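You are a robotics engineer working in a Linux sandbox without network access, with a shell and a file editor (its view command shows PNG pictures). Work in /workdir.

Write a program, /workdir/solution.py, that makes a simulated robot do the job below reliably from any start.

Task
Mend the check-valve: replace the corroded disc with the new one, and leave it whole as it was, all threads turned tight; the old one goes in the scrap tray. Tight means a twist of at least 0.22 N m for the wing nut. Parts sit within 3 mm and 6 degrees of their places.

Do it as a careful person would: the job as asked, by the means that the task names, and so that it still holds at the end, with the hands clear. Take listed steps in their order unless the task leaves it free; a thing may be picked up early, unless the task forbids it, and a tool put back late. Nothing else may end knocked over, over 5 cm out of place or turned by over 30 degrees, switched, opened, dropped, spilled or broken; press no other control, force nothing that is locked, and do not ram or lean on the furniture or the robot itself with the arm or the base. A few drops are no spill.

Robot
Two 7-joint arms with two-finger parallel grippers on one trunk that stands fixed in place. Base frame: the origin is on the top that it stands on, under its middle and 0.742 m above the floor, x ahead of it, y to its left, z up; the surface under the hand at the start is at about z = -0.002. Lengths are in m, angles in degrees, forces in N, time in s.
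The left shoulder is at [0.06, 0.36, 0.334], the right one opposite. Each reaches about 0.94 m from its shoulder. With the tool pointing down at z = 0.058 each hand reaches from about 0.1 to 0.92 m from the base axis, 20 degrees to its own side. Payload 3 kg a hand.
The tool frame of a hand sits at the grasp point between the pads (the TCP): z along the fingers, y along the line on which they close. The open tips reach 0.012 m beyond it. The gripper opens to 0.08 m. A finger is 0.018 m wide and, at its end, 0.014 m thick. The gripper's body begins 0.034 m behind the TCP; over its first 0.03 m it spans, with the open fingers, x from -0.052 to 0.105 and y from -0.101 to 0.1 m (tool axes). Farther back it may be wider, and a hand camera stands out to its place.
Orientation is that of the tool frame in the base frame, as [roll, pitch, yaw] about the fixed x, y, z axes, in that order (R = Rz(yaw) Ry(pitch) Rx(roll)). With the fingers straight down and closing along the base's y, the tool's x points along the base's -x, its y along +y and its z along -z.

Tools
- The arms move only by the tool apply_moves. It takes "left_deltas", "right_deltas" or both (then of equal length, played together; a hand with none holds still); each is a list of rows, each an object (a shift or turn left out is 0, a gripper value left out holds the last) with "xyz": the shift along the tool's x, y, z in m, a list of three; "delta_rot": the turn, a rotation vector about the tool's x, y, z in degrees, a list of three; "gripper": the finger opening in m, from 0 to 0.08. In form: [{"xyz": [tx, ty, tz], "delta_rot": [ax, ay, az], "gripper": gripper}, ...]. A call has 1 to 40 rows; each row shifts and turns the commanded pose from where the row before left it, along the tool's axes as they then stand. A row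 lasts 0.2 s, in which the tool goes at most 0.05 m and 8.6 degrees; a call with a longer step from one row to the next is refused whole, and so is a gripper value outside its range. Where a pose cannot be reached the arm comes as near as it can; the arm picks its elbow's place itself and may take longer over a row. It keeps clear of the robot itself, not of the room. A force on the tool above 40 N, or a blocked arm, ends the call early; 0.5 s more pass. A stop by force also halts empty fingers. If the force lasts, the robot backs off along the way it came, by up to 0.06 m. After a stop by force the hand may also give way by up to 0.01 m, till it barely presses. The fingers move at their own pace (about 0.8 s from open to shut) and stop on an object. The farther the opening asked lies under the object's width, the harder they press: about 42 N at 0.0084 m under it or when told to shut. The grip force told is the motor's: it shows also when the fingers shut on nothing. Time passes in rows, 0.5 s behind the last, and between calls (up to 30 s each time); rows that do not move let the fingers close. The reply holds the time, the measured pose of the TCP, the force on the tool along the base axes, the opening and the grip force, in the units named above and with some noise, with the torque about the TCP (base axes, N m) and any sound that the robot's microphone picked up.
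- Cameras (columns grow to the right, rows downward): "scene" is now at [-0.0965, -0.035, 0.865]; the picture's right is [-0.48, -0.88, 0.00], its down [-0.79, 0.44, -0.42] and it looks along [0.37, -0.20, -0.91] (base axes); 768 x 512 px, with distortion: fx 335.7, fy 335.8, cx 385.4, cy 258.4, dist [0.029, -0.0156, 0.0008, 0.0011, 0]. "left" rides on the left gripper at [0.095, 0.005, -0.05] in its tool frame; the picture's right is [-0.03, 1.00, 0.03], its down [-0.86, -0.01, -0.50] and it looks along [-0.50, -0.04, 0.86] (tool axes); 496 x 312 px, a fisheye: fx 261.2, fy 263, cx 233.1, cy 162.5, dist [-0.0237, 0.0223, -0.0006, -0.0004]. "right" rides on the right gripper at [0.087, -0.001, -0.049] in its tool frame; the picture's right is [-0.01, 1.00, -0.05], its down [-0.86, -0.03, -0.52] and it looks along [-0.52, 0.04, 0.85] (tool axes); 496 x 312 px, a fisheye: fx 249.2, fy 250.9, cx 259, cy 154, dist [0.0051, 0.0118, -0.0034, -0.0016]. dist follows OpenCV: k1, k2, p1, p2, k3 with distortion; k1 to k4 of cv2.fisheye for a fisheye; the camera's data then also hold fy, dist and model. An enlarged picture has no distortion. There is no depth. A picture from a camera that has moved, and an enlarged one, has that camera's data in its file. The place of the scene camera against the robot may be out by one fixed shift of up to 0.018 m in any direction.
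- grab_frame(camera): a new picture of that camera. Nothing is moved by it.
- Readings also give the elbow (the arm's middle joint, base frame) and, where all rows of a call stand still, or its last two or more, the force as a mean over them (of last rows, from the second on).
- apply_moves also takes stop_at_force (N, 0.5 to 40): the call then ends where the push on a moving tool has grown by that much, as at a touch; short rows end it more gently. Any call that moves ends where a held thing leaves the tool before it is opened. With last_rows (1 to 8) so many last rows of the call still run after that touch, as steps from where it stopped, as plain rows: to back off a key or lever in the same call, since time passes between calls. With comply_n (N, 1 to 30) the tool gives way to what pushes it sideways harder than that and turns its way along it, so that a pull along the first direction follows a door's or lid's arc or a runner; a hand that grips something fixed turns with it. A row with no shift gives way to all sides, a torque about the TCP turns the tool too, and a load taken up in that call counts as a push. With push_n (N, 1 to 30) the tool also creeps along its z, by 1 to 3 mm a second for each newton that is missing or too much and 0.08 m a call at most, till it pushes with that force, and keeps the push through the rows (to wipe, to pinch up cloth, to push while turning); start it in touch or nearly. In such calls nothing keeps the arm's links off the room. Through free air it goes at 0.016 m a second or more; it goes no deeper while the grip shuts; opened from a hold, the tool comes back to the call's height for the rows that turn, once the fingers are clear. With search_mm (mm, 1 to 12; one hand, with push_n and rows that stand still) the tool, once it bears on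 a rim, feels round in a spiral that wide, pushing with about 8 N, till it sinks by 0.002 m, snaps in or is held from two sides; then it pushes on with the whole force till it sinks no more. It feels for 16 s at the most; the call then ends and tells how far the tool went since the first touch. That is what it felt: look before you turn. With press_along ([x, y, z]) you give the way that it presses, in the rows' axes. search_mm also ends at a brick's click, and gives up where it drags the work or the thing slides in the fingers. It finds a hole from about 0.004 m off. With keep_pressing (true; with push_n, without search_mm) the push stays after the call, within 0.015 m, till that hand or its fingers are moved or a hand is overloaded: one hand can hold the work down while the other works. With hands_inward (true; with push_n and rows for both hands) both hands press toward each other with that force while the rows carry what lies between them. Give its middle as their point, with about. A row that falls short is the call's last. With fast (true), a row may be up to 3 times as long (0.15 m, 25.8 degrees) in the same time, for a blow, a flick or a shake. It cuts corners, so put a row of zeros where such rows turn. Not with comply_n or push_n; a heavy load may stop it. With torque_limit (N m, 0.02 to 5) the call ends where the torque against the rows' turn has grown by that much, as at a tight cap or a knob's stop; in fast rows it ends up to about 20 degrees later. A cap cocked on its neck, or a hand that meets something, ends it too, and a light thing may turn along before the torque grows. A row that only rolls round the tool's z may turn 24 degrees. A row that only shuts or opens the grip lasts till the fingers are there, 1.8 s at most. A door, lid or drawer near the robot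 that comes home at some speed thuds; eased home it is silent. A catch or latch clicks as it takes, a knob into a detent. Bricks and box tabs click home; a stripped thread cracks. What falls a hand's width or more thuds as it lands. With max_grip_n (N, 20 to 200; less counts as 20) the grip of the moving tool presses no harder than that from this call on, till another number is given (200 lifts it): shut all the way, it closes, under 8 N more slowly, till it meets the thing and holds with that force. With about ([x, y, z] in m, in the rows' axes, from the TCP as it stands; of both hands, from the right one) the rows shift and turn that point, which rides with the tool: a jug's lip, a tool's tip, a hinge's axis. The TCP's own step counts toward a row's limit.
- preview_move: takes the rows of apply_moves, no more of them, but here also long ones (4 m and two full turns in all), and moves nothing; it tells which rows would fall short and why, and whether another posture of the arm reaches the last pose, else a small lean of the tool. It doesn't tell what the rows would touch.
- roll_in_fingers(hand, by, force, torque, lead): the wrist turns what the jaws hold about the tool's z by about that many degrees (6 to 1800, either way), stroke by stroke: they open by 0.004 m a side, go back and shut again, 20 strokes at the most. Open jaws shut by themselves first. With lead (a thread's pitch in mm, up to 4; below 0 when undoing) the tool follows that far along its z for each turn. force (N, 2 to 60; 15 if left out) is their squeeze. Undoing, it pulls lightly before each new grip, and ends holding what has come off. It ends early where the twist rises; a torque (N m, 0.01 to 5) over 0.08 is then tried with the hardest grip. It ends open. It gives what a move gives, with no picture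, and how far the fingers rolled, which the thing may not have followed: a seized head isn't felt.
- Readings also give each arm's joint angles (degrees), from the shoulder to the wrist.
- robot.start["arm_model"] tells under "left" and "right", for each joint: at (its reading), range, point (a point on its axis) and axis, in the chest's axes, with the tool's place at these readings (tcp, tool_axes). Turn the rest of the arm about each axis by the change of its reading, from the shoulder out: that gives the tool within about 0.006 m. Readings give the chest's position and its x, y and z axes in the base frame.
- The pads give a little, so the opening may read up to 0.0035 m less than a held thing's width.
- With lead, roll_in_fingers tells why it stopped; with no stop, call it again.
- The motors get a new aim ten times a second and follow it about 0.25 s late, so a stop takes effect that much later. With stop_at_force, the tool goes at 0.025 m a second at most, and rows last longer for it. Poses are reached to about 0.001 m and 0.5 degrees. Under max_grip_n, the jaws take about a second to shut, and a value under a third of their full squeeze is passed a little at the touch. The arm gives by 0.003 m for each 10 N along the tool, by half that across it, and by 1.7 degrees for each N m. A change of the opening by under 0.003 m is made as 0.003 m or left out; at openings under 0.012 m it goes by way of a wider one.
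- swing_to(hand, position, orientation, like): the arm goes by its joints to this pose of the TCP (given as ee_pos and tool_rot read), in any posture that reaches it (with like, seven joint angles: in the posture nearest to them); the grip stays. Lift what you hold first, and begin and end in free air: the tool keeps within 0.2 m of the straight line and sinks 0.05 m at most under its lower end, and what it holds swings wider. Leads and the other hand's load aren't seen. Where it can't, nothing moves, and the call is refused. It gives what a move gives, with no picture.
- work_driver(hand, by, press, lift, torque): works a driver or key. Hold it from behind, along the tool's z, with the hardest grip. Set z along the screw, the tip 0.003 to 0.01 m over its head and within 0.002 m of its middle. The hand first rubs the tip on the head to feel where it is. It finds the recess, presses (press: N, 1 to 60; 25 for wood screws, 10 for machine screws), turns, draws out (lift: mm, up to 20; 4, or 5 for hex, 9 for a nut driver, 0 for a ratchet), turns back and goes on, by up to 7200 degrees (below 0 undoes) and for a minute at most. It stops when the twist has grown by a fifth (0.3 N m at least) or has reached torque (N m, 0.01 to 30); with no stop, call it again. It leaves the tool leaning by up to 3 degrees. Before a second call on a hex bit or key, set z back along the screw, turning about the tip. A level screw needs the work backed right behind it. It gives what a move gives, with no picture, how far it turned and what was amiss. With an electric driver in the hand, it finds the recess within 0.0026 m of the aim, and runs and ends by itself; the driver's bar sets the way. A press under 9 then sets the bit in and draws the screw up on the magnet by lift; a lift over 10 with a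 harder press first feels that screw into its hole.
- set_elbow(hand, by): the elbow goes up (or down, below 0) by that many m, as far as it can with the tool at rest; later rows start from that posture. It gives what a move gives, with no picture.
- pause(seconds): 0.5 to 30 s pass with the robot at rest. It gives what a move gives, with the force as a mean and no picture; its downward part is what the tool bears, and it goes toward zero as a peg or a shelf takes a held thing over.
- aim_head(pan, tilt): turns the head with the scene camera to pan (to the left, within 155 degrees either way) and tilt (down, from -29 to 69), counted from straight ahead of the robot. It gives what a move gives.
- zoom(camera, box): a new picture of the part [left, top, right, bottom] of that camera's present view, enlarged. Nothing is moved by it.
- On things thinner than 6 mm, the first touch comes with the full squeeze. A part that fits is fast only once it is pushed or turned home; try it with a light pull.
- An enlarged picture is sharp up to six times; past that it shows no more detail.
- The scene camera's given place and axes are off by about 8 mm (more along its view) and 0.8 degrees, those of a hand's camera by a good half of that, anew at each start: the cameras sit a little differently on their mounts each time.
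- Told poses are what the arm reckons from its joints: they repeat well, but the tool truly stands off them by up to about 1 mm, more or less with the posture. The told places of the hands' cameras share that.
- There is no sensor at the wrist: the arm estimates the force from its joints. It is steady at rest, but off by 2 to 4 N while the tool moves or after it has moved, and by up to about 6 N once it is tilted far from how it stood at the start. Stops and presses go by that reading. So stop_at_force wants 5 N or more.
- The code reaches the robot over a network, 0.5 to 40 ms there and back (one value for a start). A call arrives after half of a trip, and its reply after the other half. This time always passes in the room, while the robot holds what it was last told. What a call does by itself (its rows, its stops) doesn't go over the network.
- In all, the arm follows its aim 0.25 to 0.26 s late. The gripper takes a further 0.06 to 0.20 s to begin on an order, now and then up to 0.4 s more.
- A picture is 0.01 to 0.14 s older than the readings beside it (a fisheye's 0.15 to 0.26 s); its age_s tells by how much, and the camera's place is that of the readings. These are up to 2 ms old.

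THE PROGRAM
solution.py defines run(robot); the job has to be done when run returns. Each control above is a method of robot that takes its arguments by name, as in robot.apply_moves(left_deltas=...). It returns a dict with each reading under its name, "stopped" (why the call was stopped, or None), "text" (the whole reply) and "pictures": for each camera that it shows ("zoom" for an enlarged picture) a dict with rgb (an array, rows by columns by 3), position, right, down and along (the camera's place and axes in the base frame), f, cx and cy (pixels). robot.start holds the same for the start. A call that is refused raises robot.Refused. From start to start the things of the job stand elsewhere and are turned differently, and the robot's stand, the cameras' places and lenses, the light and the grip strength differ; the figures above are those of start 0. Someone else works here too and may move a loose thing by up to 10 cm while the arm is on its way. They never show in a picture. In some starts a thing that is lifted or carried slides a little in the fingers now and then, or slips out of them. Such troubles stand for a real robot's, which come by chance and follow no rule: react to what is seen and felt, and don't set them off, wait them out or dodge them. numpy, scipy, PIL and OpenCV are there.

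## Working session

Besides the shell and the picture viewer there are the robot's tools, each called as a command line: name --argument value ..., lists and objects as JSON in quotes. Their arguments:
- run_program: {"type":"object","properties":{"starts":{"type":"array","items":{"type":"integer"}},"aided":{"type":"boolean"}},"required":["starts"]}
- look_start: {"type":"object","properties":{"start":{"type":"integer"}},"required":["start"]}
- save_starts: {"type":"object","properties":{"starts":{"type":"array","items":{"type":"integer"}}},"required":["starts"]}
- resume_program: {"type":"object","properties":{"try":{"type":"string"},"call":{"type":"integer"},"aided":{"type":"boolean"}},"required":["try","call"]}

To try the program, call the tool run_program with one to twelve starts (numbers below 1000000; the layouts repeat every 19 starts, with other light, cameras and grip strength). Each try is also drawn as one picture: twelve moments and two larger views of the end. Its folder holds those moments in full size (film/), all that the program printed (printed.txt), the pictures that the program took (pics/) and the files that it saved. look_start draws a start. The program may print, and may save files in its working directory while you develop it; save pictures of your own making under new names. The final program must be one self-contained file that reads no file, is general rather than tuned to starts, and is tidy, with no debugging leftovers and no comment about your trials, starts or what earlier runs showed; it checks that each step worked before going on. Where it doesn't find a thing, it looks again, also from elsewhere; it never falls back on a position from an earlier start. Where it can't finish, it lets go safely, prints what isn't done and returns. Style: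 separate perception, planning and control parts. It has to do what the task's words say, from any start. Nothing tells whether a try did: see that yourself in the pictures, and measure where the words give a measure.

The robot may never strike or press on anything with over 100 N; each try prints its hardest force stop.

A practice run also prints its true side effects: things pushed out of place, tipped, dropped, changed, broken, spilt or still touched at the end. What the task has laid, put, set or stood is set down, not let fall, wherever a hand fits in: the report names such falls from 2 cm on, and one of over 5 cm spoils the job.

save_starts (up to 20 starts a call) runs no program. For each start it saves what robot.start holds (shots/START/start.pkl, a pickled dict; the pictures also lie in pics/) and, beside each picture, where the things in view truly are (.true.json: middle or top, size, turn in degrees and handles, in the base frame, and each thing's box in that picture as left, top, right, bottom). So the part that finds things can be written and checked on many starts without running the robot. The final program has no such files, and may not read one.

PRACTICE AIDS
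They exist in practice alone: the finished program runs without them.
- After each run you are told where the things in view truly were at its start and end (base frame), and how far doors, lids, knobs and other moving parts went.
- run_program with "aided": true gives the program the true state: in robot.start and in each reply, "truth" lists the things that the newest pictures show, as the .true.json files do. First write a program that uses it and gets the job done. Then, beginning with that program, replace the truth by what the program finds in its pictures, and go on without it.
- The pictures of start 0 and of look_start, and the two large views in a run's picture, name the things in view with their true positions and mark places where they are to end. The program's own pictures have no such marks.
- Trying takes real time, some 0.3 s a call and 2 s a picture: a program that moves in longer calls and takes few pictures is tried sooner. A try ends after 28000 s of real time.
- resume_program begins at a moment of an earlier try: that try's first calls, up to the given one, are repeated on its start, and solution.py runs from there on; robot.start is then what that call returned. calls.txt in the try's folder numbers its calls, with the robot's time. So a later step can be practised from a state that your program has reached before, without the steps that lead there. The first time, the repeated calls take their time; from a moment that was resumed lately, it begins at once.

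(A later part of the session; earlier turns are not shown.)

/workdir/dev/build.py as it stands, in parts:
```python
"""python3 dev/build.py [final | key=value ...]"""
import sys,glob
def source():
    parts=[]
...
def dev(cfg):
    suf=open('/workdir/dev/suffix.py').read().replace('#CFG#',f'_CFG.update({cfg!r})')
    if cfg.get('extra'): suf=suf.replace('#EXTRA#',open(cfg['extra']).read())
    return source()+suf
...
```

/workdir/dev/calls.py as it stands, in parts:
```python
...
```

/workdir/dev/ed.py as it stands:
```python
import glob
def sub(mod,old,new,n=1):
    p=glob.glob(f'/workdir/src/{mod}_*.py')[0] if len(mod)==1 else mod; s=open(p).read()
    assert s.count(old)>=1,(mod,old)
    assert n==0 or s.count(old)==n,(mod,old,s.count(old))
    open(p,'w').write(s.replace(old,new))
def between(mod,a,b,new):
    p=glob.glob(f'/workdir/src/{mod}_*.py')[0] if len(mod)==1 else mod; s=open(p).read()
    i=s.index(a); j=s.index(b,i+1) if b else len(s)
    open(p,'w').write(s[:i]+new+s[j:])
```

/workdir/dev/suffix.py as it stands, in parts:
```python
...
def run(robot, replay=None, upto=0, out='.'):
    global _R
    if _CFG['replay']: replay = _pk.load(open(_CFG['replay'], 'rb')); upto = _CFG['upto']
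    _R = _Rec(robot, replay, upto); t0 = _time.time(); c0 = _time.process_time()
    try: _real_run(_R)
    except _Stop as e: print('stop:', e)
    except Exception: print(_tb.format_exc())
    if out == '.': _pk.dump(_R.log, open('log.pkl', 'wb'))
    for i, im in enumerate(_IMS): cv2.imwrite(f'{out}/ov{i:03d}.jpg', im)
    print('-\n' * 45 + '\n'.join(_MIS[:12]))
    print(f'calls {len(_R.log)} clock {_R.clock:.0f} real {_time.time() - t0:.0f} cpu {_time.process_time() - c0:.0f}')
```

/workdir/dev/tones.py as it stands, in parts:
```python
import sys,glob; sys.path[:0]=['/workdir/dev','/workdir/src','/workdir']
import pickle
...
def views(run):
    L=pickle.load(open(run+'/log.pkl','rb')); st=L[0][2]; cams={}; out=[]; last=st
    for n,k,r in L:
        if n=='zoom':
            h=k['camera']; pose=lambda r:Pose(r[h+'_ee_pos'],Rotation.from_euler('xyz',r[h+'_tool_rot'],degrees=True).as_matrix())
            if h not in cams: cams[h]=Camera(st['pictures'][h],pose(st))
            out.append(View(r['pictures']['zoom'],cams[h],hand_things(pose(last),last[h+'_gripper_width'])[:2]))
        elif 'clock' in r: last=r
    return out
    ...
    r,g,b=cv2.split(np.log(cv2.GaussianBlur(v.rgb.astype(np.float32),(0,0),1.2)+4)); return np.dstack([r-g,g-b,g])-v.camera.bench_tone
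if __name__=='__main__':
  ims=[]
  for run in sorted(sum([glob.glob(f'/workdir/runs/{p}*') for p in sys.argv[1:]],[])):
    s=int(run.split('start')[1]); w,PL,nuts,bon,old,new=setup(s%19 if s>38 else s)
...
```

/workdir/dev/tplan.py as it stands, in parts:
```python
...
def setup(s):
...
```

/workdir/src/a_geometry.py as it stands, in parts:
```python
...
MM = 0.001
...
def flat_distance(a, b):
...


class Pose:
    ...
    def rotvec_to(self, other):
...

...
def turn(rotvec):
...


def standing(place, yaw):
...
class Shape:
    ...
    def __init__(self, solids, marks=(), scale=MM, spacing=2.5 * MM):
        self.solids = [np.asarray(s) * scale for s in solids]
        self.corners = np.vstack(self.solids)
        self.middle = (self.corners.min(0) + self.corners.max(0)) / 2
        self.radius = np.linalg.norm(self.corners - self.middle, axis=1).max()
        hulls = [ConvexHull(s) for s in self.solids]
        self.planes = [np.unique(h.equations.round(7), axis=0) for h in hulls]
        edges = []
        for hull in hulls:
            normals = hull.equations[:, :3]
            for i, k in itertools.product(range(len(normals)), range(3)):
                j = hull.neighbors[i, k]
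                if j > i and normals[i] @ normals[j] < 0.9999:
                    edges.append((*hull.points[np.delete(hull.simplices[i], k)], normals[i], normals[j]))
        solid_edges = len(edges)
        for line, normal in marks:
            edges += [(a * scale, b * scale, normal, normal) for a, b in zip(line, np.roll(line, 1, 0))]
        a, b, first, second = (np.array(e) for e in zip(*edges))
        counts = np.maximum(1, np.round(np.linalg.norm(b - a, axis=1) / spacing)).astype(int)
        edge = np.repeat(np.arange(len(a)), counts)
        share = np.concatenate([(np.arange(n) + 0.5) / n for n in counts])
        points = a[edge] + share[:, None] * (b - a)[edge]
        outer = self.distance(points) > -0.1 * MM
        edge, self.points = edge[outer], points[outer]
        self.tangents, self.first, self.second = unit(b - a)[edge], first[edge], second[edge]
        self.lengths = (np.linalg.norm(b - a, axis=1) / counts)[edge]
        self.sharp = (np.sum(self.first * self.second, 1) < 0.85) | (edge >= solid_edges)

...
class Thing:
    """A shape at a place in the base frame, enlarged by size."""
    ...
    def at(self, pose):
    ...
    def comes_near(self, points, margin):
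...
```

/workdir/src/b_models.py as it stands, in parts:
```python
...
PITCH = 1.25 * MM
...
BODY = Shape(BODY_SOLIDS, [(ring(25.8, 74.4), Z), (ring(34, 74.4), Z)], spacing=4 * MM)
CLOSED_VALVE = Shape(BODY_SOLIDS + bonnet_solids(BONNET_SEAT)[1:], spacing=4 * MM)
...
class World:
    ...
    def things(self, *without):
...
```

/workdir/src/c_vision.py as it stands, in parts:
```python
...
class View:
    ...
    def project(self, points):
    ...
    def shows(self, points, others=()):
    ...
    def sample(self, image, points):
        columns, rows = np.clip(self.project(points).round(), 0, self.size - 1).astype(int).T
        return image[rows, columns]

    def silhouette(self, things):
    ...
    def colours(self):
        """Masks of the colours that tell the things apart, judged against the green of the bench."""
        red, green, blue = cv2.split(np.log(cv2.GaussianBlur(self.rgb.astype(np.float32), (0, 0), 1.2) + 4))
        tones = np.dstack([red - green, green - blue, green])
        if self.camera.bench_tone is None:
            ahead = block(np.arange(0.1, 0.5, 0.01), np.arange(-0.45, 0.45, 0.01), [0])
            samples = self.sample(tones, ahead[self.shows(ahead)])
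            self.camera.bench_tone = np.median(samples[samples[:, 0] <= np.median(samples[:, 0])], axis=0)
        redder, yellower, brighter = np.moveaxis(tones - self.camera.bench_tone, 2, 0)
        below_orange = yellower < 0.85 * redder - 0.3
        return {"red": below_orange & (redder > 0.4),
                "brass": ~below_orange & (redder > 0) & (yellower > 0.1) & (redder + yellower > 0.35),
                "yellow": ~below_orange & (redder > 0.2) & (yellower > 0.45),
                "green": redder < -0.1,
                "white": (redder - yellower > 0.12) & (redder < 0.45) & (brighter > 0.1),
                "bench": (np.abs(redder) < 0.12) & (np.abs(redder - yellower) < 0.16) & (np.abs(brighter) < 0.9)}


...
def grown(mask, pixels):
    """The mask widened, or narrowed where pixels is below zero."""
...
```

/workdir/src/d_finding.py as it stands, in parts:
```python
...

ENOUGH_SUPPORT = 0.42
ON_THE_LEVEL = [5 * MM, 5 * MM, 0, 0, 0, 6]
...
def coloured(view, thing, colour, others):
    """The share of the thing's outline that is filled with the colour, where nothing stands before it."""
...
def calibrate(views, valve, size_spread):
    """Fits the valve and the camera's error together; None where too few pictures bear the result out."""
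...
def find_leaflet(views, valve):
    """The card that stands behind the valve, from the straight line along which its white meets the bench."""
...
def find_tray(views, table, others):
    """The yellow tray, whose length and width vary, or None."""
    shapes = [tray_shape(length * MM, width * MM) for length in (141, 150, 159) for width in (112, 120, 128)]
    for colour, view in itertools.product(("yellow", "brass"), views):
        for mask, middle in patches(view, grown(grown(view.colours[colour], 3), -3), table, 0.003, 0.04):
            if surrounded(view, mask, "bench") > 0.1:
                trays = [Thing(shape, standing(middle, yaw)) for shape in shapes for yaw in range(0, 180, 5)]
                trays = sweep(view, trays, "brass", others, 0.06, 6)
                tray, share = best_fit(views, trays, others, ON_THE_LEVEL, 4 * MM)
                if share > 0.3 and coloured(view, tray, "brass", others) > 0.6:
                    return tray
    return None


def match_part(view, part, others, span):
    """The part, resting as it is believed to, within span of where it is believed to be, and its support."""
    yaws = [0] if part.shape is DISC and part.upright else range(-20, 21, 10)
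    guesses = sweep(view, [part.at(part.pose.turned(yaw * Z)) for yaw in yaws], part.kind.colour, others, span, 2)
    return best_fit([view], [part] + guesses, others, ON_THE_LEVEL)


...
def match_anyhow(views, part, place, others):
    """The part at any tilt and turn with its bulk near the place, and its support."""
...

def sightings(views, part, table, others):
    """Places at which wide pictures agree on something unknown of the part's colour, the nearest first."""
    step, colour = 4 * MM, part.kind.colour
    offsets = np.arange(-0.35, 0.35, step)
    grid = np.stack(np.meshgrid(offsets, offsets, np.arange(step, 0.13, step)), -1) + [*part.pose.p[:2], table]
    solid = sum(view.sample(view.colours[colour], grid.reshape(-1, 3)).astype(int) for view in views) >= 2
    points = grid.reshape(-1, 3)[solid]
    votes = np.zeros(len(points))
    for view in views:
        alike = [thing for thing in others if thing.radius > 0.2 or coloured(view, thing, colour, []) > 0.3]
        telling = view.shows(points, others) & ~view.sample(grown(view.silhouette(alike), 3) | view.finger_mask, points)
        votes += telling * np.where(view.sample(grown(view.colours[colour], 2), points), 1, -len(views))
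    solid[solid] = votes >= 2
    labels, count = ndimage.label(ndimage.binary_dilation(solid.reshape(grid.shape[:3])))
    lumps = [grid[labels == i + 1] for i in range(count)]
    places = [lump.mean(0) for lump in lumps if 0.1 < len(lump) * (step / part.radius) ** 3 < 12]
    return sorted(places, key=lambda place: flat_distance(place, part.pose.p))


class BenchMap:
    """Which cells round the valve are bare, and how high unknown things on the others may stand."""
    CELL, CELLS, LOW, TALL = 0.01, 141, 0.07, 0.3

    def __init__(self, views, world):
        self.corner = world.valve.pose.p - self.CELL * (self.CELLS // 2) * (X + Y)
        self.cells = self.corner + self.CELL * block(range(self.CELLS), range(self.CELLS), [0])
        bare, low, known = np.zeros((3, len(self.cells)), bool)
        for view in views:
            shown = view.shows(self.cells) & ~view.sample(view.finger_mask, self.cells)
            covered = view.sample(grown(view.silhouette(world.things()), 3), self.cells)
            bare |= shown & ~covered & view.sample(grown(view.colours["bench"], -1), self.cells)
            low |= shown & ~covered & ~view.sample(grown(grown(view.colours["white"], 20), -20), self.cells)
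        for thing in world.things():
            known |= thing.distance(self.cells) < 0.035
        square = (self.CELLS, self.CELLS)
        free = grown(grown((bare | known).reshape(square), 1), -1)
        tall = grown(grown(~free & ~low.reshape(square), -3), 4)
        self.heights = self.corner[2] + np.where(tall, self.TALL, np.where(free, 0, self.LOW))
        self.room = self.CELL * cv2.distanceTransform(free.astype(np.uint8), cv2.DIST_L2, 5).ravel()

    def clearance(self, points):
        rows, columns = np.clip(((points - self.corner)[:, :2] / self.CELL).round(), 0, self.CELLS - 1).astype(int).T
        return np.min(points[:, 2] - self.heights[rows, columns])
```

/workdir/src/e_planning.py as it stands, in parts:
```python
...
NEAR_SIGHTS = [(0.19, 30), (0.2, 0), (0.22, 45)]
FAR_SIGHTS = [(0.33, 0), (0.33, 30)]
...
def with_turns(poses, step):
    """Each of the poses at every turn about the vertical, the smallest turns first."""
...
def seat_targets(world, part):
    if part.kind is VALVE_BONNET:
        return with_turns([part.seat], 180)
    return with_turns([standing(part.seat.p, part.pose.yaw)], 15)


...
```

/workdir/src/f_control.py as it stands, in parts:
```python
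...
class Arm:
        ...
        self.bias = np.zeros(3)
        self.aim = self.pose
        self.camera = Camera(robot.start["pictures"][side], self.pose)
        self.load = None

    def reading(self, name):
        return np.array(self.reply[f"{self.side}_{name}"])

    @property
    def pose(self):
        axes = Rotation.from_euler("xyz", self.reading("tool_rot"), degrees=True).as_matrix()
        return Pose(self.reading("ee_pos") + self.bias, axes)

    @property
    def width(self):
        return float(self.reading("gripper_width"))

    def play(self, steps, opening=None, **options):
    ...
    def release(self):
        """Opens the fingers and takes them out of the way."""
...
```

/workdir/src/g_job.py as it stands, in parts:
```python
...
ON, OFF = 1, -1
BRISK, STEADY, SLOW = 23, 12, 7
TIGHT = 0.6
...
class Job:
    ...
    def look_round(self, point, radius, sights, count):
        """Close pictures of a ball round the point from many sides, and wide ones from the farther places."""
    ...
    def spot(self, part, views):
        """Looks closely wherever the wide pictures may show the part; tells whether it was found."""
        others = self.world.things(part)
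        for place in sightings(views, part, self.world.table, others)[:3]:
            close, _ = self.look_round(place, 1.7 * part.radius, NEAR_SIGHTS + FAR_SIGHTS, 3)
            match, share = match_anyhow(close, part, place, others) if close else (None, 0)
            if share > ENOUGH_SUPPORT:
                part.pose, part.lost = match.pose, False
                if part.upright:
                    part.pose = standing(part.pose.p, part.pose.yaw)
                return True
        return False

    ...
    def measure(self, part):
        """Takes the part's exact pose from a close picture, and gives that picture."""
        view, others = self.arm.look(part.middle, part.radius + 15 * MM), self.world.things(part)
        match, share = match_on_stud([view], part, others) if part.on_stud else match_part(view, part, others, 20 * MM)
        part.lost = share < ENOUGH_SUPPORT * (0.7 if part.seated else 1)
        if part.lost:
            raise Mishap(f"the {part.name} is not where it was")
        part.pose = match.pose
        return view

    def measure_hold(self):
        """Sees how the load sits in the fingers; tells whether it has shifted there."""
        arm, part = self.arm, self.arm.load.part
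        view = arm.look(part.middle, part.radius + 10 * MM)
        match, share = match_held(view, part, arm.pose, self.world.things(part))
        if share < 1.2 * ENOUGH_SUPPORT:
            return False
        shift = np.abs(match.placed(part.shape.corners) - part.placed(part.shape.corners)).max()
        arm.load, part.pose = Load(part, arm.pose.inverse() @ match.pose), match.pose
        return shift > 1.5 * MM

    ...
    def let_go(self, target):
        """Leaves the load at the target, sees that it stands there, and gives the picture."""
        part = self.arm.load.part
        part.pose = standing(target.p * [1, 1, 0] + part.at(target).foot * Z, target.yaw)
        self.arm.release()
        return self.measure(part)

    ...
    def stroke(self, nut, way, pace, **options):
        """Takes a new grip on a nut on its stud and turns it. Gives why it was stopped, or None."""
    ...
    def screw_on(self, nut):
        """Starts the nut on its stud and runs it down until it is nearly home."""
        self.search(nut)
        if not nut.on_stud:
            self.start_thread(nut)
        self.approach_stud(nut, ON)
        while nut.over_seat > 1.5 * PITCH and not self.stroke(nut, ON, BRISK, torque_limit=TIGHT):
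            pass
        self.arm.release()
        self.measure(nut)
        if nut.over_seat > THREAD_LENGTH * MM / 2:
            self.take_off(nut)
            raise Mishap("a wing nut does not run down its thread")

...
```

run_program --starts '[27]' --aided true

```text
start 27: the program ran to its end; ended at 815 s after 303 calls; force stops 0; side effects: none; picture: runs/019_start27/film.png
truly, at the start (base frame, m): new disc middle [0.264, -0.146, 0.027], turned -137.0 degrees; valve bonnet middle [0.371, -0.196, 0.082], turned -86.0 degrees; wing nut middle [0.367, -0.141, 0.082], turned -86.0 degrees; wing nut middle [0.375, -0.251, 0.084], turned 166.0 degrees; scrap tray top [0.331, -0.417, -0.004], turned -65.0 degrees; scrap tray middle [0.331, -0.417, 0.006], turned -65.0 degrees; valve leaflet middle [0.591, -0.296, 0.123], turned -98.0 degrees; clamping nut middle [0.42, -0.609, 0.0], turned -130.0 degrees; clamping nut middle [0.291, -0.605, 0.0], turned -71.0 degrees; channel plate middle [0.381, -0.754, 0.008], turned -86.0 degrees; channel plate middle [0.192, -0.708, 0.006], turned -83.0 degrees; channel plate middle [0.464, -0.747, 0.008], turned -86.0 degrees; channel plate middle [0.297, -0.76, 0.008], turned -86.0 degrees
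truly, at the end (base frame, m): new disc middle [0.371, -0.196, 0.054], turned -137.0 degrees; valve bonnet middle [0.371, -0.196, 0.081], turned 93.0 degrees; wing nut middle [0.367, -0.141, 0.082], turned -135.0 degrees; wing nut middle [0.375, -0.251, 0.082], turned -144.0 degrees; corroded disc middle [0.327, -0.406, 0.031], turned -85.0 degrees; scrap tray top [0.331, -0.417, -0.004], turned -65.0 degrees; injector leaflet middle [0.501, 0.563, 0.123], turned -83.0 degrees; cap nut middle [0.36, 0.301, 0.025], turned -66.0 degrees; nozzle middle [0.299, 0.435, 0.022], turned -127.0 degrees
1.0 w 15.2 F [ 6.3 -9.3 -4.2] T 0.23 err [1.1 1.2 0.7] yaw -2.4 tilt 0.0/0
[268] 706s twist 180 180 dz 0.7 h 0.3 w 15.2 F [ 7.8 -7.  -1.7] T 0.34 err [1.1 1.2 1.1] yaw -3.5 tilt 0.0/0
[270] 717s twist 180 180 dz 0.7 h 0.0 w 14.9 F [ 7.5 -5.8 -2.8] T 0.33 err [1.1 1.2 0.8] yaw -7.6 tilt 0.0/0
   [272] apply_moves stopped in row 25 (left hand): the torque grew by the amount asked; is now the measured one
[272] 729s twist 180 156 dz 0.0 h 0.0 w 14.9 F [-1.6 -2.5 -2.3] T 0.41 err [1.1 1.2 0.8] yaw -29.2 tilt 0.0/0
[275] 732s stud h -1.14 (was 0.00) yaw -58 dyaw 30 sup 0.76 err [ 1.1  0.4 -0.4] yaw 0.3 tilt 0.0/0 #67
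[275] 732s == tighten wing nut left
[277] 738s stud h 1.24 (was 1.70) yaw 74 dyaw 0 sup 0.85 err [1.2 0.5 0. ] yaw -0.2 tilt 0.0/0 #68
[279] 749s twist 181 181 dz -0.1 h 0.6 w 14.2 F [-2.4 -2.2 -2.1] T 0.27 err [1.2 0.6 0.4] yaw -25.2 tilt 0.0/0
[281] 762s twist 180 180 dz 0.7 h 0.0 w 14.5 F [-1.6 -2.  -0.8] T 0.22 err [ 1.2  0.6 -0.2] yaw -28.2 tilt 0.0/0
   [283] apply_moves stopped in row 24 (left hand): the torque grew by the amount asked; is now the measured one
[283] 774s twist 180 144 dz 0.0 h 0.0 w 14.2 F [-0.2 -1.1 -0.6] T 0.41 err [1.2 0.6 0.8] yaw -27.1 tilt 0.0/0
[286] 777s stud h 0.36 (was 0.00) yaw -45 dyaw 26 sup 0.80 err [1.4 0.1 1.1] yaw -0.8 tilt 0.0/0 #69
[286] 777s == tighten wing nut left
[288] 784s stud h -0.62 (was -1.14) yaw -58 dyaw -0 sup 0.84 err [1.3 0.8 0.1] yaw -0.0 tilt 0.0/0 #70
   [290] apply_moves stopped in row 7 (left hand): the torque grew by the amount asked; is now the measured one
[290] 790s twist 234 30 dz 0.0 h 0.0 w 14.9 F [ 1.4 -1.3 -1.2] T 0.53 err [1.1 1.2 0.8] yaw -30.3 tilt 0.0/0
[293] 793s stud h -0.18 (was 0.00) yaw -58 dyaw 30 sup 0.83 err [1.1 0.8 0.6] yaw -0.3 tilt 0.0/0 #71
[293] 793s == tighten wing nut left
[295] 798s stud h 0.32 (was 0.36) yaw -45 dyaw 0 sup 0.80 err [1.4 0.4 1.1] yaw -0.7 tilt 0.0/0 #72
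   [297] apply_moves stopped in row 7 (left hand): the torque grew by the amount asked; is now the measured one
[297] 804s twist 63 31 dz 0.0 h 0.2 w 14.5 F [-0.1  0.4 -1.3] T 0.47 err [1.2 0.6 1. ] yaw -26.4 tilt 0.0/0
[300] 807s stud h 0.24 (was 0.21) yaw -49 dyaw 26 sup 0.79 err [1.4 0.1 1. ] yaw -0.3 tilt 0.0/0 #73
The valve has its new disc and is closed tight; the corroded disc is in the scrap tray.
[300] 807s == free_hand  left
-
-
-
-
-
-
-
-
-
-
-
-
-
-
-
-
-
-
-
-
-
-
-
-
-
-
-
-
-
-
-
-
-
-
-
-
-
-
-
-
-
-
-
-
-
[164] the bonnet left the fingers
calls 304 clock 815 real 760 cpu 44
```

```bash
cd /workdir && grep -v "^-$" runs/019_start27/printed.txt | cut -c1-190 | grep -v "twist -180 -1[78]" | head -120 | awk 'NR<=14 || (NR>=36 && NR<=100)'; python3 dev/calls.py 019 160 166 | cut -c1-280
```

```text
[0] 0s == survey  left
[5] 11s leaflet [ 515.9 -222.4  -17.4] yaw -10.0 0.56 err [23.3 56.2 -0.4] yaw 88.0 tilt 0.0/0 #0
[20] 35s calib [ 372.1 -195.1   -6.9] yaw -85.9 size 0.9744 cam [-3.9  1.8  1.7] [ 0.1 -0.3  0.4] ['0.67#1', '0.48#2', '0.65#3', '0.66#4', '0.55#5', '0.62#6']
[20] 35s leaflet [ 498.3 -303.7   -6.9] yaw -8.0 0.48 err [  6.3 -21.6  10.1] yaw -90.0 tilt 0.0/0 #7
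[27] 56s tray [ 332.3 -413.9   -6.9] yaw 24.8 [150. 112.  60.]  #8
[27] 56s sightings new disc [array([ 378.6, -269.7,   57.7]), array([ 368.9, -116.1,   43.5]), array([ 264.7, -143.8,   19.6]), array([ 360.2, -470.7,   20.3])] ['#9', '#10', '#11']
[35] 76s anyhow new disc [ 375.  -288.3   27. ] yaw 62.9 sup 0.34 err [ 107.3 -107.7    2.7] yaw 19.9 tilt 85.4/0 ['#12', '#13', '#14']
[42] 99s anyhow new disc [ 360.2 -100.7   24.1] yaw -87.6 sup 0.35 err [99.8 10.9  2.4] yaw 49.4 tilt 81.4/0 ['#15', '#16', '#17']
[50] 123s anyhow new disc [ 264.8 -145.6   -7. ] yaw -3.5 sup 0.78 err [0.7 0.3 1. ] yaw -46.5 tilt 0.2/0 ['#18', '#19', '#20']
[50] 123s == take_off wing nut left
[52] 134s stud h -0.19 (was 0.00) yaw 0 dyaw 0 sup 0.78 err [1.2 0.6 0.6] yaw 0.2 tilt 0.0/0 #22
[54] 140s twist -72 -72 dz -4.6 h 0.1 w 15.2 F [  2.1  -4.8 -11.7] T 0.19 err [1.2 0.6 0.8] yaw -0.3 tilt 0.0/0
[58] 150s stud h -0.29 (was 0.06) yaw 73 dyaw 0 sup 0.82 err [ 1.  -0.3  0.5] yaw -0.1 tilt 0.0/0 #23
[68] 186s twist -179 -179 dz -4.4 h 2.8 w 15.2 F [  5.6  -6.8 -12.6] T 0.25 err [1.2 0.6 0.6] yaw -0.4 tilt 0.0/0
[127] 347s held bonnet shift [0.  0.1 0.3] turn [0.  0.1 0.6] sup 0.70 err [ 1.1  0.5 -0.1] yaw -0.3 tilt 0.1/0 | assumed err [1.  0.5 0.2] yaw 0.2 tilt 0.1/0 #33
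[129] 352s held bonnet shift [ 0.3  0.  -0.1] turn [-0.  -0.2 -0.2] sup 0.78 err [0.9 1.  0.2] yaw -0.2 tilt 0.2/0 | assumed err [0.9 0.8 0.1] yaw -0.4 tilt 0.1/0 #34
   [130] apply_moves stopped in row 15 (left hand): the force on the tool changed by as much as was asked; now lies on the row's line, as far along as the tool got
[130] 356s lowered, left -0.6 F [ 1.6  0.4 -6.7]
[133] 359s match bonnet [502.8 125.1  -6.9] yaw -86.3 sup 0.74 err [0.8 1.1 0.5] yaw -0.3 tilt 0.0/0 #35
[133] 359s == scrap corroded disc left
[135] 363s match corroded disc [ 372.4 -194.5   20. ] yaw -88.3 sup 0.59 err [1.4 1.5 1. ] yaw -2.3 tilt 0.0/0 #36
[139] 369s held corroded disc shift [-0.6  0.2  0.7] turn [ 0.  -0.   0.8] sup 0.65 err [1.1 0.8 0.2] yaw -3.1 tilt 0.1/0 | assumed err [0.7 1.5 0.7] yaw -2.3 tilt 0.1/0 #37
[141] 374s held corroded disc shift [-0.1 -0.2  0.1] turn [ 0.  -0.4  0.5] sup 0.74 err [1.  0.3 0.1] yaw -3.6 tilt 0.4/0 | assumed err [1.2 0.6 0.2] yaw -3.1 tilt 0.1/0 #38
   [142] apply_moves stopped in row 17 (left hand): the force on the tool changed by as much as was asked; now lies on the row's line, as far along as the tool got
[142] 378s lowered, left -0.3 F [ 2.   1.3 -3.1]
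[145] 381s match corroded disc [ 329.  -404.6   -2.9] yaw -87.9 sup 0.81 err [2.  1.4 1.1] yaw -2.9 tilt 0.0/0 #39
[145] 381s == put_in new disc left
[147] 384s match new disc [ 265.5 -146.    -7. ] yaw -2.3 sup 0.84 err [1.5 0.  1. ] yaw -45.3 tilt 0.0/0 #40
[151] 389s held new disc shift [ 0.4  0.2 -0.3] turn [ 0.  -0.1 -1. ] sup 0.87 err [1.1 0.1 0.9] yaw -44.3 tilt 0.1/0 | assumed err [ 0.8 -0.   0.6] yaw -45.3 tilt 0.0/0 #41
[153] 392s held new disc shift [-0.   0.   0.4] turn [ 0. -0. -0.] sup 0.83 err [1.3 0.1 1. ] yaw -44.3 tilt 0.1/0 | assumed err [1.3 0.2 1.4] yaw -44.3 tilt 0.0/0 #42
   [154] apply_moves stopped in row 28 (left hand): the force on the tool changed by as much as was asked; now lies on the row's line, as far along as the tool got
[154] 398s lowered, left -0.6 F [ 1.3  1.4 -3.5]
[157] 402s match new disc [ 372.5 -195.    20. ] yaw -3.4 sup 0.50 err [1.5 1.  1. ] yaw -46.4 tilt 0.0/0 #43
[157] 402s == put_in bonnet left
[159] 406s match bonnet [502.4 125.3  -6.9] yaw -86.1 sup 0.67 err [0.4 1.3 0.5] yaw -0.1 tilt 0.0/0 #44
[163] 412s held bonnet shift [-0.5  0.3  0.6] turn [ 0. -0.  0.] sup 0.71 err [0.8 0.4 0.4] yaw -0.2 tilt 0.0/0 | assumed err [0.3 0.7 1. ] yaw -0.1 tilt 0.0/0 #45
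   [164] apply_moves stopped in row 3 (left hand): the held thing left the tool; is now the measured one
[164] 413s MISHAP the bonnet left the fingers
[164] 413s == free_hand  left
[166] 416s == put_in bonnet left
[172] 427s sightings bonnet [array([474.1, 121.6,  22.2])] ['#46', '#47', '#48']
[180] 446s anyhow bonnet [480.1 122.1  -7.3] yaw 106.8 sup 0.74 err [0.2 1.1 0.1] yaw -0.2 tilt 0.1/0 ['#49', '#50', '#51']
[182] 460s match bonnet [480.3 122.3  -7.3] yaw 106.6 sup 0.72 err [0.3 1.3 0.1] yaw -0.4 tilt 0.0/0 #52
[186] 465s held bonnet shift [-0.3  0.4  0.3] turn [-0.   0.2 -0.3] sup 0.66 err [0.5 0.6 0.5] yaw -0.1 tilt 0.2/0 | assumed err [0.1 0.5 0.8] yaw -0.4 tilt 0.1/0 #53
[188] 473s held bonnet shift [ 0.1 -0.4 -0.2] turn [-0.  -0.  -0.2] sup 0.73 err [ 1.1  0.3 -0.2] yaw -0.0 tilt 0.2/0 | assumed err [ 0.7  0.2 -0.3] yaw -0.2 tilt 0.3/0 #54
   [189] apply_moves stopped in row 23 (left hand): the force on the tool changed by as much as was asked; now lies on the row's line, as far along as the tool got
[189] 478s lowered, left -0.0 F [-0.1  0.7 -2.5]
[192] 481s match bonnet [ 371.3 -195.3   59.8] yaw -86.2 sup 0.69 err [1.3 0.7 0.2] yaw -0.2 tilt 0.0/0 #55
[192] 481s == screw_on wing nut left
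[195] 490s match wing nut [341.5 -14.2  -6.9] yaw -57.8 sup 0.80 err [0.5 0.8 1.1] yaw -0.8 tilt 0.0/0 #56
[199] 495s held wing nut shift [-1.5  0.3  0.7] turn [-0. -0.  0.] sup 0.77 err [1.7 0.3 0.4] yaw -0.8 tilt 0.0/0 | assumed err [0.7 1.5 1.1] yaw -0.8 tilt 0.0/0 #57
[201] 500s held wing nut shift [ 0.1 -0.  -0.5] turn [-0.  -0.1 -0.1] sup 0.81 err [1.  1.2 1. ] yaw 0.1 tilt 0.1/0 | assumed err [1.  1.3 0.5] yaw 0.0 tilt 0.1/0 #58
   [202] apply_moves stopped in row 16 (left hand): the force on the tool changed by as much as was asked; now lies on the row's line, as far along as the tool got
[202] 504s lowered, left -1.1 F [ 1.3 -0.5  0.2]
[206] 514s stud h 6.95 (was 6.85) yaw -47 dyaw 0 sup 0.85 err [1.4 0.5 0.7] yaw 0.1 tilt 0.0/0 #59
[208] 518s twist 60 60 dz 1.1 h 6.7 w 15.2 F [ 5.3 -5.7 -0.9] T 0.09 err [1.2 0.6 1.5] yaw 0.3 tilt 0.0/0
[210] 525s twist 181 181 dz -0.0 h 6.1 w 15.2 F [ 0.6 -4.2 -1.4] T 0.24 err [1.2 0.6 0.9] yaw -0.2 tilt 0.0/0
[212] 532s twist 180 180 dz 0.2 h 5.5 w 15.2 F [ 0.7 -0.9 -1.3] T 0.14 err [1.2 0.6 1.3] yaw -0.0 tilt 0.0/0
[214] 539s twist 180 180 dz 0.3 h 4.9 w 15.2 F [-1.5 -1.5 -1.4] T 0.26 err [1.2 0.6 0.6] yaw 0.6 tilt 0.0/0
[216] 546s twist 180 180 dz 0.0 h 4.2 w 15.2 F [ 2.4 -4.8 -0.9] T 0.25 err [1.2 0.6 1. ] yaw -0.4 tilt 0.0/0
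[218] 553s twist 180 180 dz 0.6 h 3.6 w 15.2 F [-0.7 -1.7  1.3] T 0.06 err [1.2 0.6 1.4] yaw 0.1 tilt 0.0/0
[220] 560s twist 180 180 dz 0.5 h 3.0 w 15.2 F [ 0.  -2.4 -2.2] T 0.18 err [1.2 0.6 0.8] yaw -1.3 tilt 0.0/0
[222] 568s twist 180 180 dz 0.3 h 2.4 w 15.2 F [-1.3 -2.6 -2.2] T 0.23 err [1.2 0.6 1.1] yaw -0.4 tilt 0.0/0
[224] 575s twist 180 180 dz 0.5 h 1.7 w 15.2 F [ 1.9 -4.4 -2.5] T 0.29 err [1.2 0.6 0.5] yaw -1.3 tilt 0.0/0
[227] 578s stud h 1.70 (was 1.74) yaw 74 dyaw 1 sup 0.85 err [ 1.1 -0.1  0.5] yaw -0.3 tilt 0.0/0 #60
[227] 578s == screw_on wing nut left
[229] 585s match wing nut [241.6 -34.5  -6.9] yaw 162.5 sup 0.82 err [0.6 0.5 1.1] yaw -0.5 tilt 0.0/0 #61
[233] 590s held wing nut shift [-1.   0.1  3.3] turn [ 0.   0.4 -0.3] sup 0.78 err [ 1.8 -0.3 -0.1] yaw -0.2 tilt 0.4/0 | assumed err [ 0.9 -0.1  3.2] yaw -0.5 tilt 0.0/0 #62
[235] 594s held wing nut shift [ 0.6  0.3 -0.5] turn [-0.   0.  -0.1] sup 0.82 err [0.7 1.2 0.8] yaw -0.0 tilt 0.1/0 | assumed err [1.3 1.4 0.3] yaw -0.1 tilt 0.1/0 #63
   [236] apply_moves stopped in row 15 (left hand): the force on the tool changed by as much as was asked; now lies on the row's line, as far along as the tool got
[236] 598s lowered, left -1.0 F [ 0.9 -0.8 -0.4]
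[240] 607s stud h 6.15 (was 7.03) yaw -51 dyaw 0 sup 0.85 err [ 1.6  0.6 -0.1] yaw 0.1 tilt 0.0/0 #64
[242] 612s twist 61 61 dz 0.6 h 5.9 w 15.2 F [ 3.  -1.3  0.2] T 0.21 err [1.1 1.2 0.7] yaw -0.5 tilt 0.0/0
[244] 619s twist 180 180 dz -0.1 h 5.3 w 15.2 F [ 5.3 -6.3 -0.4] T 0.07 err [1.1 1.2 0.1] yaw -0.7 tilt 0.0/0
[246] 626s twist 180 180 dz -0.0 h 4.7 w 15.2 F [ 5.9 -8.1 -1.4] T 0.14 err [1.1 1.2 0.5] yaw -0.7 tilt 0.0/0
[248] 633s twist 180 180 dz 0.6 h 4.1 w 15.2 F [ 4.8 -6.3 -0.8] T 0.15 err [ 1.1  1.2 -0.2] yaw -0.5 tilt 0.0/0
[250] 641s twist 180 180 dz 0.7 h 3.4 w 15.2 F [ 6.9 -7.4 -3.6] T 0.31 err [1.1 1.2 0.2] yaw -0.6 tilt 0.0/0
[252] 648s twist 180 180 dz 0.1 h 2.8 w 15.2 F [ 6.3 -6.5 -2.8] T 0.07 err [1.1 1.2 0.6] yaw -1.8 tilt 0.0/0
[254] 655s twist 180 180 dz 0.3 h 2.2 w 15.2 F [ 4.3 -6.3 -2.9] T 0.2 err [ 1.1  1.2 -0. ] yaw -2.0 tilt 0.0/0
160 apply l 10 {'stop_at_force': 10} 408.9 [0.5022, 0.1254, 0.0245] [179.7, -0.1, 109.0] J [11, 29, 13, 134, -22, 18, -27] E [0.27, 0.3, 0.57] F [1.9, 0.2, -1.3] T 0.19 w 0.0439 
161 apply l 2  410.2 [0.5021, 0.1255, 0.0244] [179.8, -0.1, 109.0] J [11, 29, 13, 134, -22, 18, -27] E [0.27, 0.3, 0.57] F [1.8, -0.2, -1.5] T 0.16 w 0.0281 
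162 apply l 5  411.8 [0.5022, 0.125, 0.0499] [179.8, -0.1, 109.0] J [10, 25, 16, 136, -19, 21, -29] E [0.26, 0.3, 0.59] F [1.0, 1.5, -4.3] T 0.04 w 0.0281 
163 zoom {'camera': 'left', 'box': [58, 76, 398, 312]}
164 apply l 17  413.1 [0.5019, 0.1254, 0.1372] [179.7, 0.0, 109.0] J [4, 12, 23, 138, -9, 32, -36] E [0.2, 0.32, 0.63] F [1.1, 0.7, -2.7] T 0.07 w 0.0 stopped in row 3 (left hand): the held thing left the tool; the commanded pose is now the measured one
165 apply l 2  414.5 [0.502, 0.1252, 0.1372] [179.7, 0.0, 109.0] J [4, 12, 23, 138, -9, 32, -36] E [0.2, 0.32, 0.63] F [0.4, 1.0, -2.3] T 0.1 w 0.03 
166 apply l 5  416.0 [0.5022, 0.1249, 0.162] [179.7, 0.0, 109.0] J [3, 8, 24, 137, -6, 35, -38] E [0.18, 0.32, 0.64] F [0.7, 0.5, -2.8] T 0.12 w 0.03 
```

```bash
cd /workdir && cat > dev/tsight.py <<'E'
import sys,glob; sys.path[:0]=['/workdir/dev']
from tones import *
import d_finding,time
np.set_printoptions(precision=0,suppress=True)
def surveyed(run):
    s=int(run.split('start')[1]); w,PL,nuts,bon,old,new=setup(s%19 if s>38 else s)
    V=views(run); L=[k for n,k,r in pickle.load(open(run+'/log.pkl','rb')) if n=='zoom']
    isw=[k['box'][2]-k['box'][0]>370 for k in L]
    close=[v for v,x in zip(V[2:],isw[2:]) if not x][:6]; n=V.index(close[-1])
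    while n+1<len(V) and isw[n+1]: n+=1
    wide=[v for v,x in zip(V[:n+1],isw) if x]
    valve=calibrate(close,Thing(CLOSED_VALVE,w.valve.pose,w.valve.size),0.04); w.valve=Thing(BODY,valve.pose,valve.size)
    w.parts=nuts+[bon,old]; w.leaflet=find_leaflet(wide,w.valve)
    return s,w,wide,new
if __name__=='__main__':
  for run in sorted(sum([glob.glob(f'/workdir/runs/{p}*') for p in sys.argv[1:]],[])):
    if run.endswith('018_start27'): continue
    s,w,wide,new=surveyed(run); true=new.pose.p.copy(); new.pose=new.seat; t0=time.time()
    print(s,len(wide),[(p-true)*1e3 for p in sightings(wide,new,w.table,w.things())][:4],round(time.time()-t0,1))
E
cd dev; python3 - <<'E'
from ed import *
between('d','def sightings(','class BenchMap:','''def sightings(views, part, table, others):
    """Places at which wide pictures agree on something unknown of the part's colour, the likeliest first."""
    step, colour = 4 * MM, part.kind.colour
    offsets = np.arange(-0.35, 0.35, step)
    grid = np.stack(np.meshgrid(offsets, offsets, np.arange(step, 0.13, step)), -1) + [*part.pose.p[:2], table]
    solid = sum(view.sample(view.colours[colour], grid).astype(int) for view in views) >= 2
    points = grid[solid]
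    votes = np.zeros(len(points))
    for view in views:
        alike = [thing for thing in others if thing.radius > 0.2 or coloured(view, thing, colour, []) > 0.3]
        explained = grown(view.silhouette(alike), 5) | view.finger_mask
        telling = view.shows(points, others) & ~view.sample(explained, points)
        votes += telling * np.where(view.sample(grown(view.colours[colour], 2), points), 1, -len(views))
    solid[solid] = votes >= 2
    labels, count = ndimage.label(solid, np.ones((3, 3, 3)))
    bulk = np.bincount(labels.ravel())[1:] * step ** 3 / part.shape.volume
    places = [(grid[labels == i + 1].mean(0), bulk[i]) for i in np.flatnonzero((bulk > 0.3) & (bulk < 20))]
    print([(p*1e3,round(b,1)) for p,b in places])
    places.sort(key=lambda pair: flat_distance(pair[0], part.pose.p) + 0.1 * abs(np.log(pair[1] / 2.5)))
    return [place for place, _ in places]


''')
sub('a','''        self.planes = [np.unique(h''','''        self.volume = sum(h.volume for h in hulls)
        self.planes = [np.unique(h''')
sub('c','''        columns, rows = np.clip(self.project(points).round(), 0, self.size - 1).astype(int).T
        return image[rows, columns]''','''        pixels = np.clip(self.project(points).round(), 0, self.size - 1).astype(int)
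        return image[pixels[..., 1], pixels[..., 0]]''')
E
python3 tsight.py 018 019 | sed 's/array//g; s/np.float64//g'
```

```text
[(([ 167., -545.,  122.]), (0.5)), (([ 234., -541.,  110.]), (6.7)), (([ 329., -559.,  110.]), (0.7)), (([ 227., -447.,   76.]), (1.5)), (([ 266., -139.,   30.]), (0.3)), (([186., -95.,  23.]), (2.4))]
19 6 [([ 0., -0., 25.]), ([  41., -352.,   78.]), ([ 80., -44.,  32.]), ([  48., -446.,  112.])] 1.8
[(([ 440., -290.,   20.]), (2.6))]
20 7 [([ 0., -0., 25.])] 1.3
[(([ 360., -157.,   18.]), (2.4))]
21 6 [([-1.,  0., 24.])] 1.2
[(([ 388., -114.,   18.]), (2.5))]
22 7 [([ 1.,  0., 27.])] 1.3
[(([ 198., -687.,   44.]), (0.3)), (([ 288., -674.,   71.]), (0.9)), (([ 369., -258.,   28.]), (0.4)), (([ 352., -170.,   18.]), (1.2))]
23 7 [([ 1.,  5., 26.]), ([ 18., -83.,  36.]), ([ -63., -499.,   79.]), ([-153., -512.,   52.])] 1.4
[(([ 355., -168.,   24.]), (0.4)), (([349., -97.,  18.]), (2.2))]
24 6 [([ 2., -0., 26.]), ([  8., -71.,  32.])] 1.1
[(([ 267., -405.,  107.]), (0.3)), (([ 360., -318.,   63.]), (1.5)), (([ 345., -159.,   59.]), (2.0)), (([272., -71.,  22.]), (2.3))]
25 7 [([ 75., -86.,  61.]), ([  90., -245.,   65.]), ([ 2.,  2., 24.]), ([  -3., -332.,  109.])] 2.3
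[(([ 181., -203.,   20.]), (1.5)), (([ 368., -102.,   29.]), (0.4))]
26 7 [([-3., -4., 20.]), ([184.,  97.,  29.])] 1.3
[(([ 227., -555.,   46.]), (0.3)), (([ 248., -539.,   97.]), (0.6)), (([ 522., -524.,  110.]), (1.5)), (([406., -97.,  23.]), (3.8))]
28 6 [([ 1., -6., 31.]), ([ 117., -433.,  118.]), ([-157., -448.,  105.]), ([-178., -464.,   54.])] 1.4
[(([ 358., -273.,   63.]), (0.5)), (([ 395., -268.,   58.]), (0.6)), (([ 264., -143.,   18.]), (1.3)), (([ 369., -115.,   46.]), (1.4))]
27 7 [([105.,  31.,  54.]), ([-0.,  3., 26.]), ([ 131., -122.,   66.]), ([  94., -127.,   71.])] 1.6
```

```bash
cd /workdir/dev; python3 - <<'E'
from ed import *
between('d','def sightings(','class BenchMap:','''def sightings(views, part, world):
    """Places at which wide pictures agree on something unknown of the part's colour, the likeliest first."""
    step, colour, others = 4 * MM, part.kind.colour, world.things(part)
    offsets = np.arange(-0.35, 0.35, step)
    grid = np.stack(np.meshgrid(offsets, offsets, np.arange(step, 0.13, step)), -1) + [*part.pose.p[:2], world.table]
    solid = sum(view.sample(view.colours[colour], grid).astype(int) for view in views) >= 2
    points = grid[solid]
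    votes = np.zeros(len(points))
    for view in views:
        alike = [thing for thing in others if thing.radius > 0.2 or coloured(view, thing, colour, []) > 0.3]
        explained = grown(view.silhouette(alike), 5) | view.finger_mask
        telling = view.shows(points, others) & ~view.sample(explained, points)
        votes += telling * np.where(view.sample(grown(view.colours[colour], 2), points), 1, -len(views))
    solid[solid] = votes >= 2
    labels, _ = ndimage.label(solid, np.ones((3, 3, 3)))
    ranked = []
    for label, count in enumerate(np.bincount(labels.ravel())):
        oddness = abs(np.log(count * step ** 3 / (2.5 * part.shape.volume)))
        if oddness < 2.2:
            place = grid[labels == label].mean(0)
            oddness += 10 * (flat_distance(place, part.pose.p) + place[2]) + world.valve.comes_near(place[None], 0.015)
            ranked.append((oddness, place))
    return [place for _, place in sorted(ranked, key=lambda pair: pair[0])]


''')
sub('c','below_orange = yellower < 0.85 * redder - 0.3','below_orange = (yellower < 0.85 * redder - 0.3) | (redder > 1)')
sub('d','ENOUGH_SUPPORT = 0.42','FAIR_SUPPORT, GOOD_SUPPORT = 0.33, 0.5\nVALVE_SUPPORT = 0.42')
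sub('d','> ENOUGH_SUPPORT','> VALVE_SUPPORT',2)
sub('d','if share > 0.3 and coloured','if share > FAIR_SUPPORT and coloured')
between('g','        for place in sightings(','        return False','''        for place in sightings(views, part, self.world)[:4]:
            close, _ = self.look_round(place, 1.7 * part.radius, NEAR_SIGHTS + FAR_SIGHTS, 3)
            match, share = match_anyhow(close, part, place, others) if close else (None, 0)
            if close and share > enough_support(match, part):
                part.found_at(match.pose)
                return True
''')
sub('g','share < ENOUGH_SUPPORT * (0.7 if part.seated else 1)','share < enough_support(match, part)')
sub('g','share < 1.2 * ENOUGH_SUPPORT','share < GOOD_SUPPORT')
sub('d','def match_part(','''def enough_support(match, part):
    """Less is asked of a part in its seat, where much of it lies in shadow."""
    return FAIR_SUPPORT if np.linalg.norm(match.middle - part.at(part.seat).middle) < 2 * MM else GOOD_SUPPORT


def match_part(''')
sub('b','''    @property
    def upright(self):''','''    def found_at(self, pose):
        """Takes the pose, or its like half a turn away where that is nearer to the last known one."""
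        pose = min(pose, pose @ turn(180 * Z), key=lambda like: np.linalg.norm(like.rotvec_to(self.pose)))
        self.pose, self.lost = standing(pose.p, pose.yaw) if pose.tilt < 3 else pose, False

    @property
    def upright(self):''')
sub('e','return with_turns([part.seat], 180)','return [part.seat]')
between('g','        while nut.over_seat > 1.5 * PITCH','        self.arm.release()','''        while nut.over_seat > 0.6 * PITCH:
            if self.stroke(nut, ON, BRISK if nut.over_seat > 1.5 * PITCH else SLOW, torque_limit=TIGHT):
                break
''')
sub('/workdir/dev/tsight.py','w.table,w.things())][:4]','w)][:4]')
sub('/workdir/dev/suffix.py',"print('-\\n' * 45 + ","print(' ' * 3000 + '\\n' + ")
E
python3 tsight.py 018 019 | sed 's/array//g; s/np.float64//g' | cut -c1-60; cd ..; python3 dev/build.py
```

```text
19 6 [([ 0., -0., 25.]), ([  41., -352.,   78.]), ([ 80., -4
20 7 [([ 0., -0., 25.])] 1.3
21 6 [([-1.,  0., 24.])] 1.2
22 7 [([ 1.,  0., 27.]), ([-71., -49.,  33.]), ([ -96., -484
23 7 [([ 1.,  5., 26.]), ([ 18., -83.,  36.]), ([ -63., -499
24 6 [([ 2., -0., 26.]), ([  8., -71.,  32.])] 1.1
25 7 [([ 2.,  2., 24.]), ([ 68., -80.,  49.]), ([  88., -248
26 7 [([-3., -4., 20.]), ([184.,  97.,  29.])] 1.2
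28 6 [([ 1., -6., 31.]), ([ 117., -433.,  118.]), ([-157., -
27 7 [([-0.,  3., 26.]), ([105.,  31.,  54.]), ([ 131., -122
1580 lines
```

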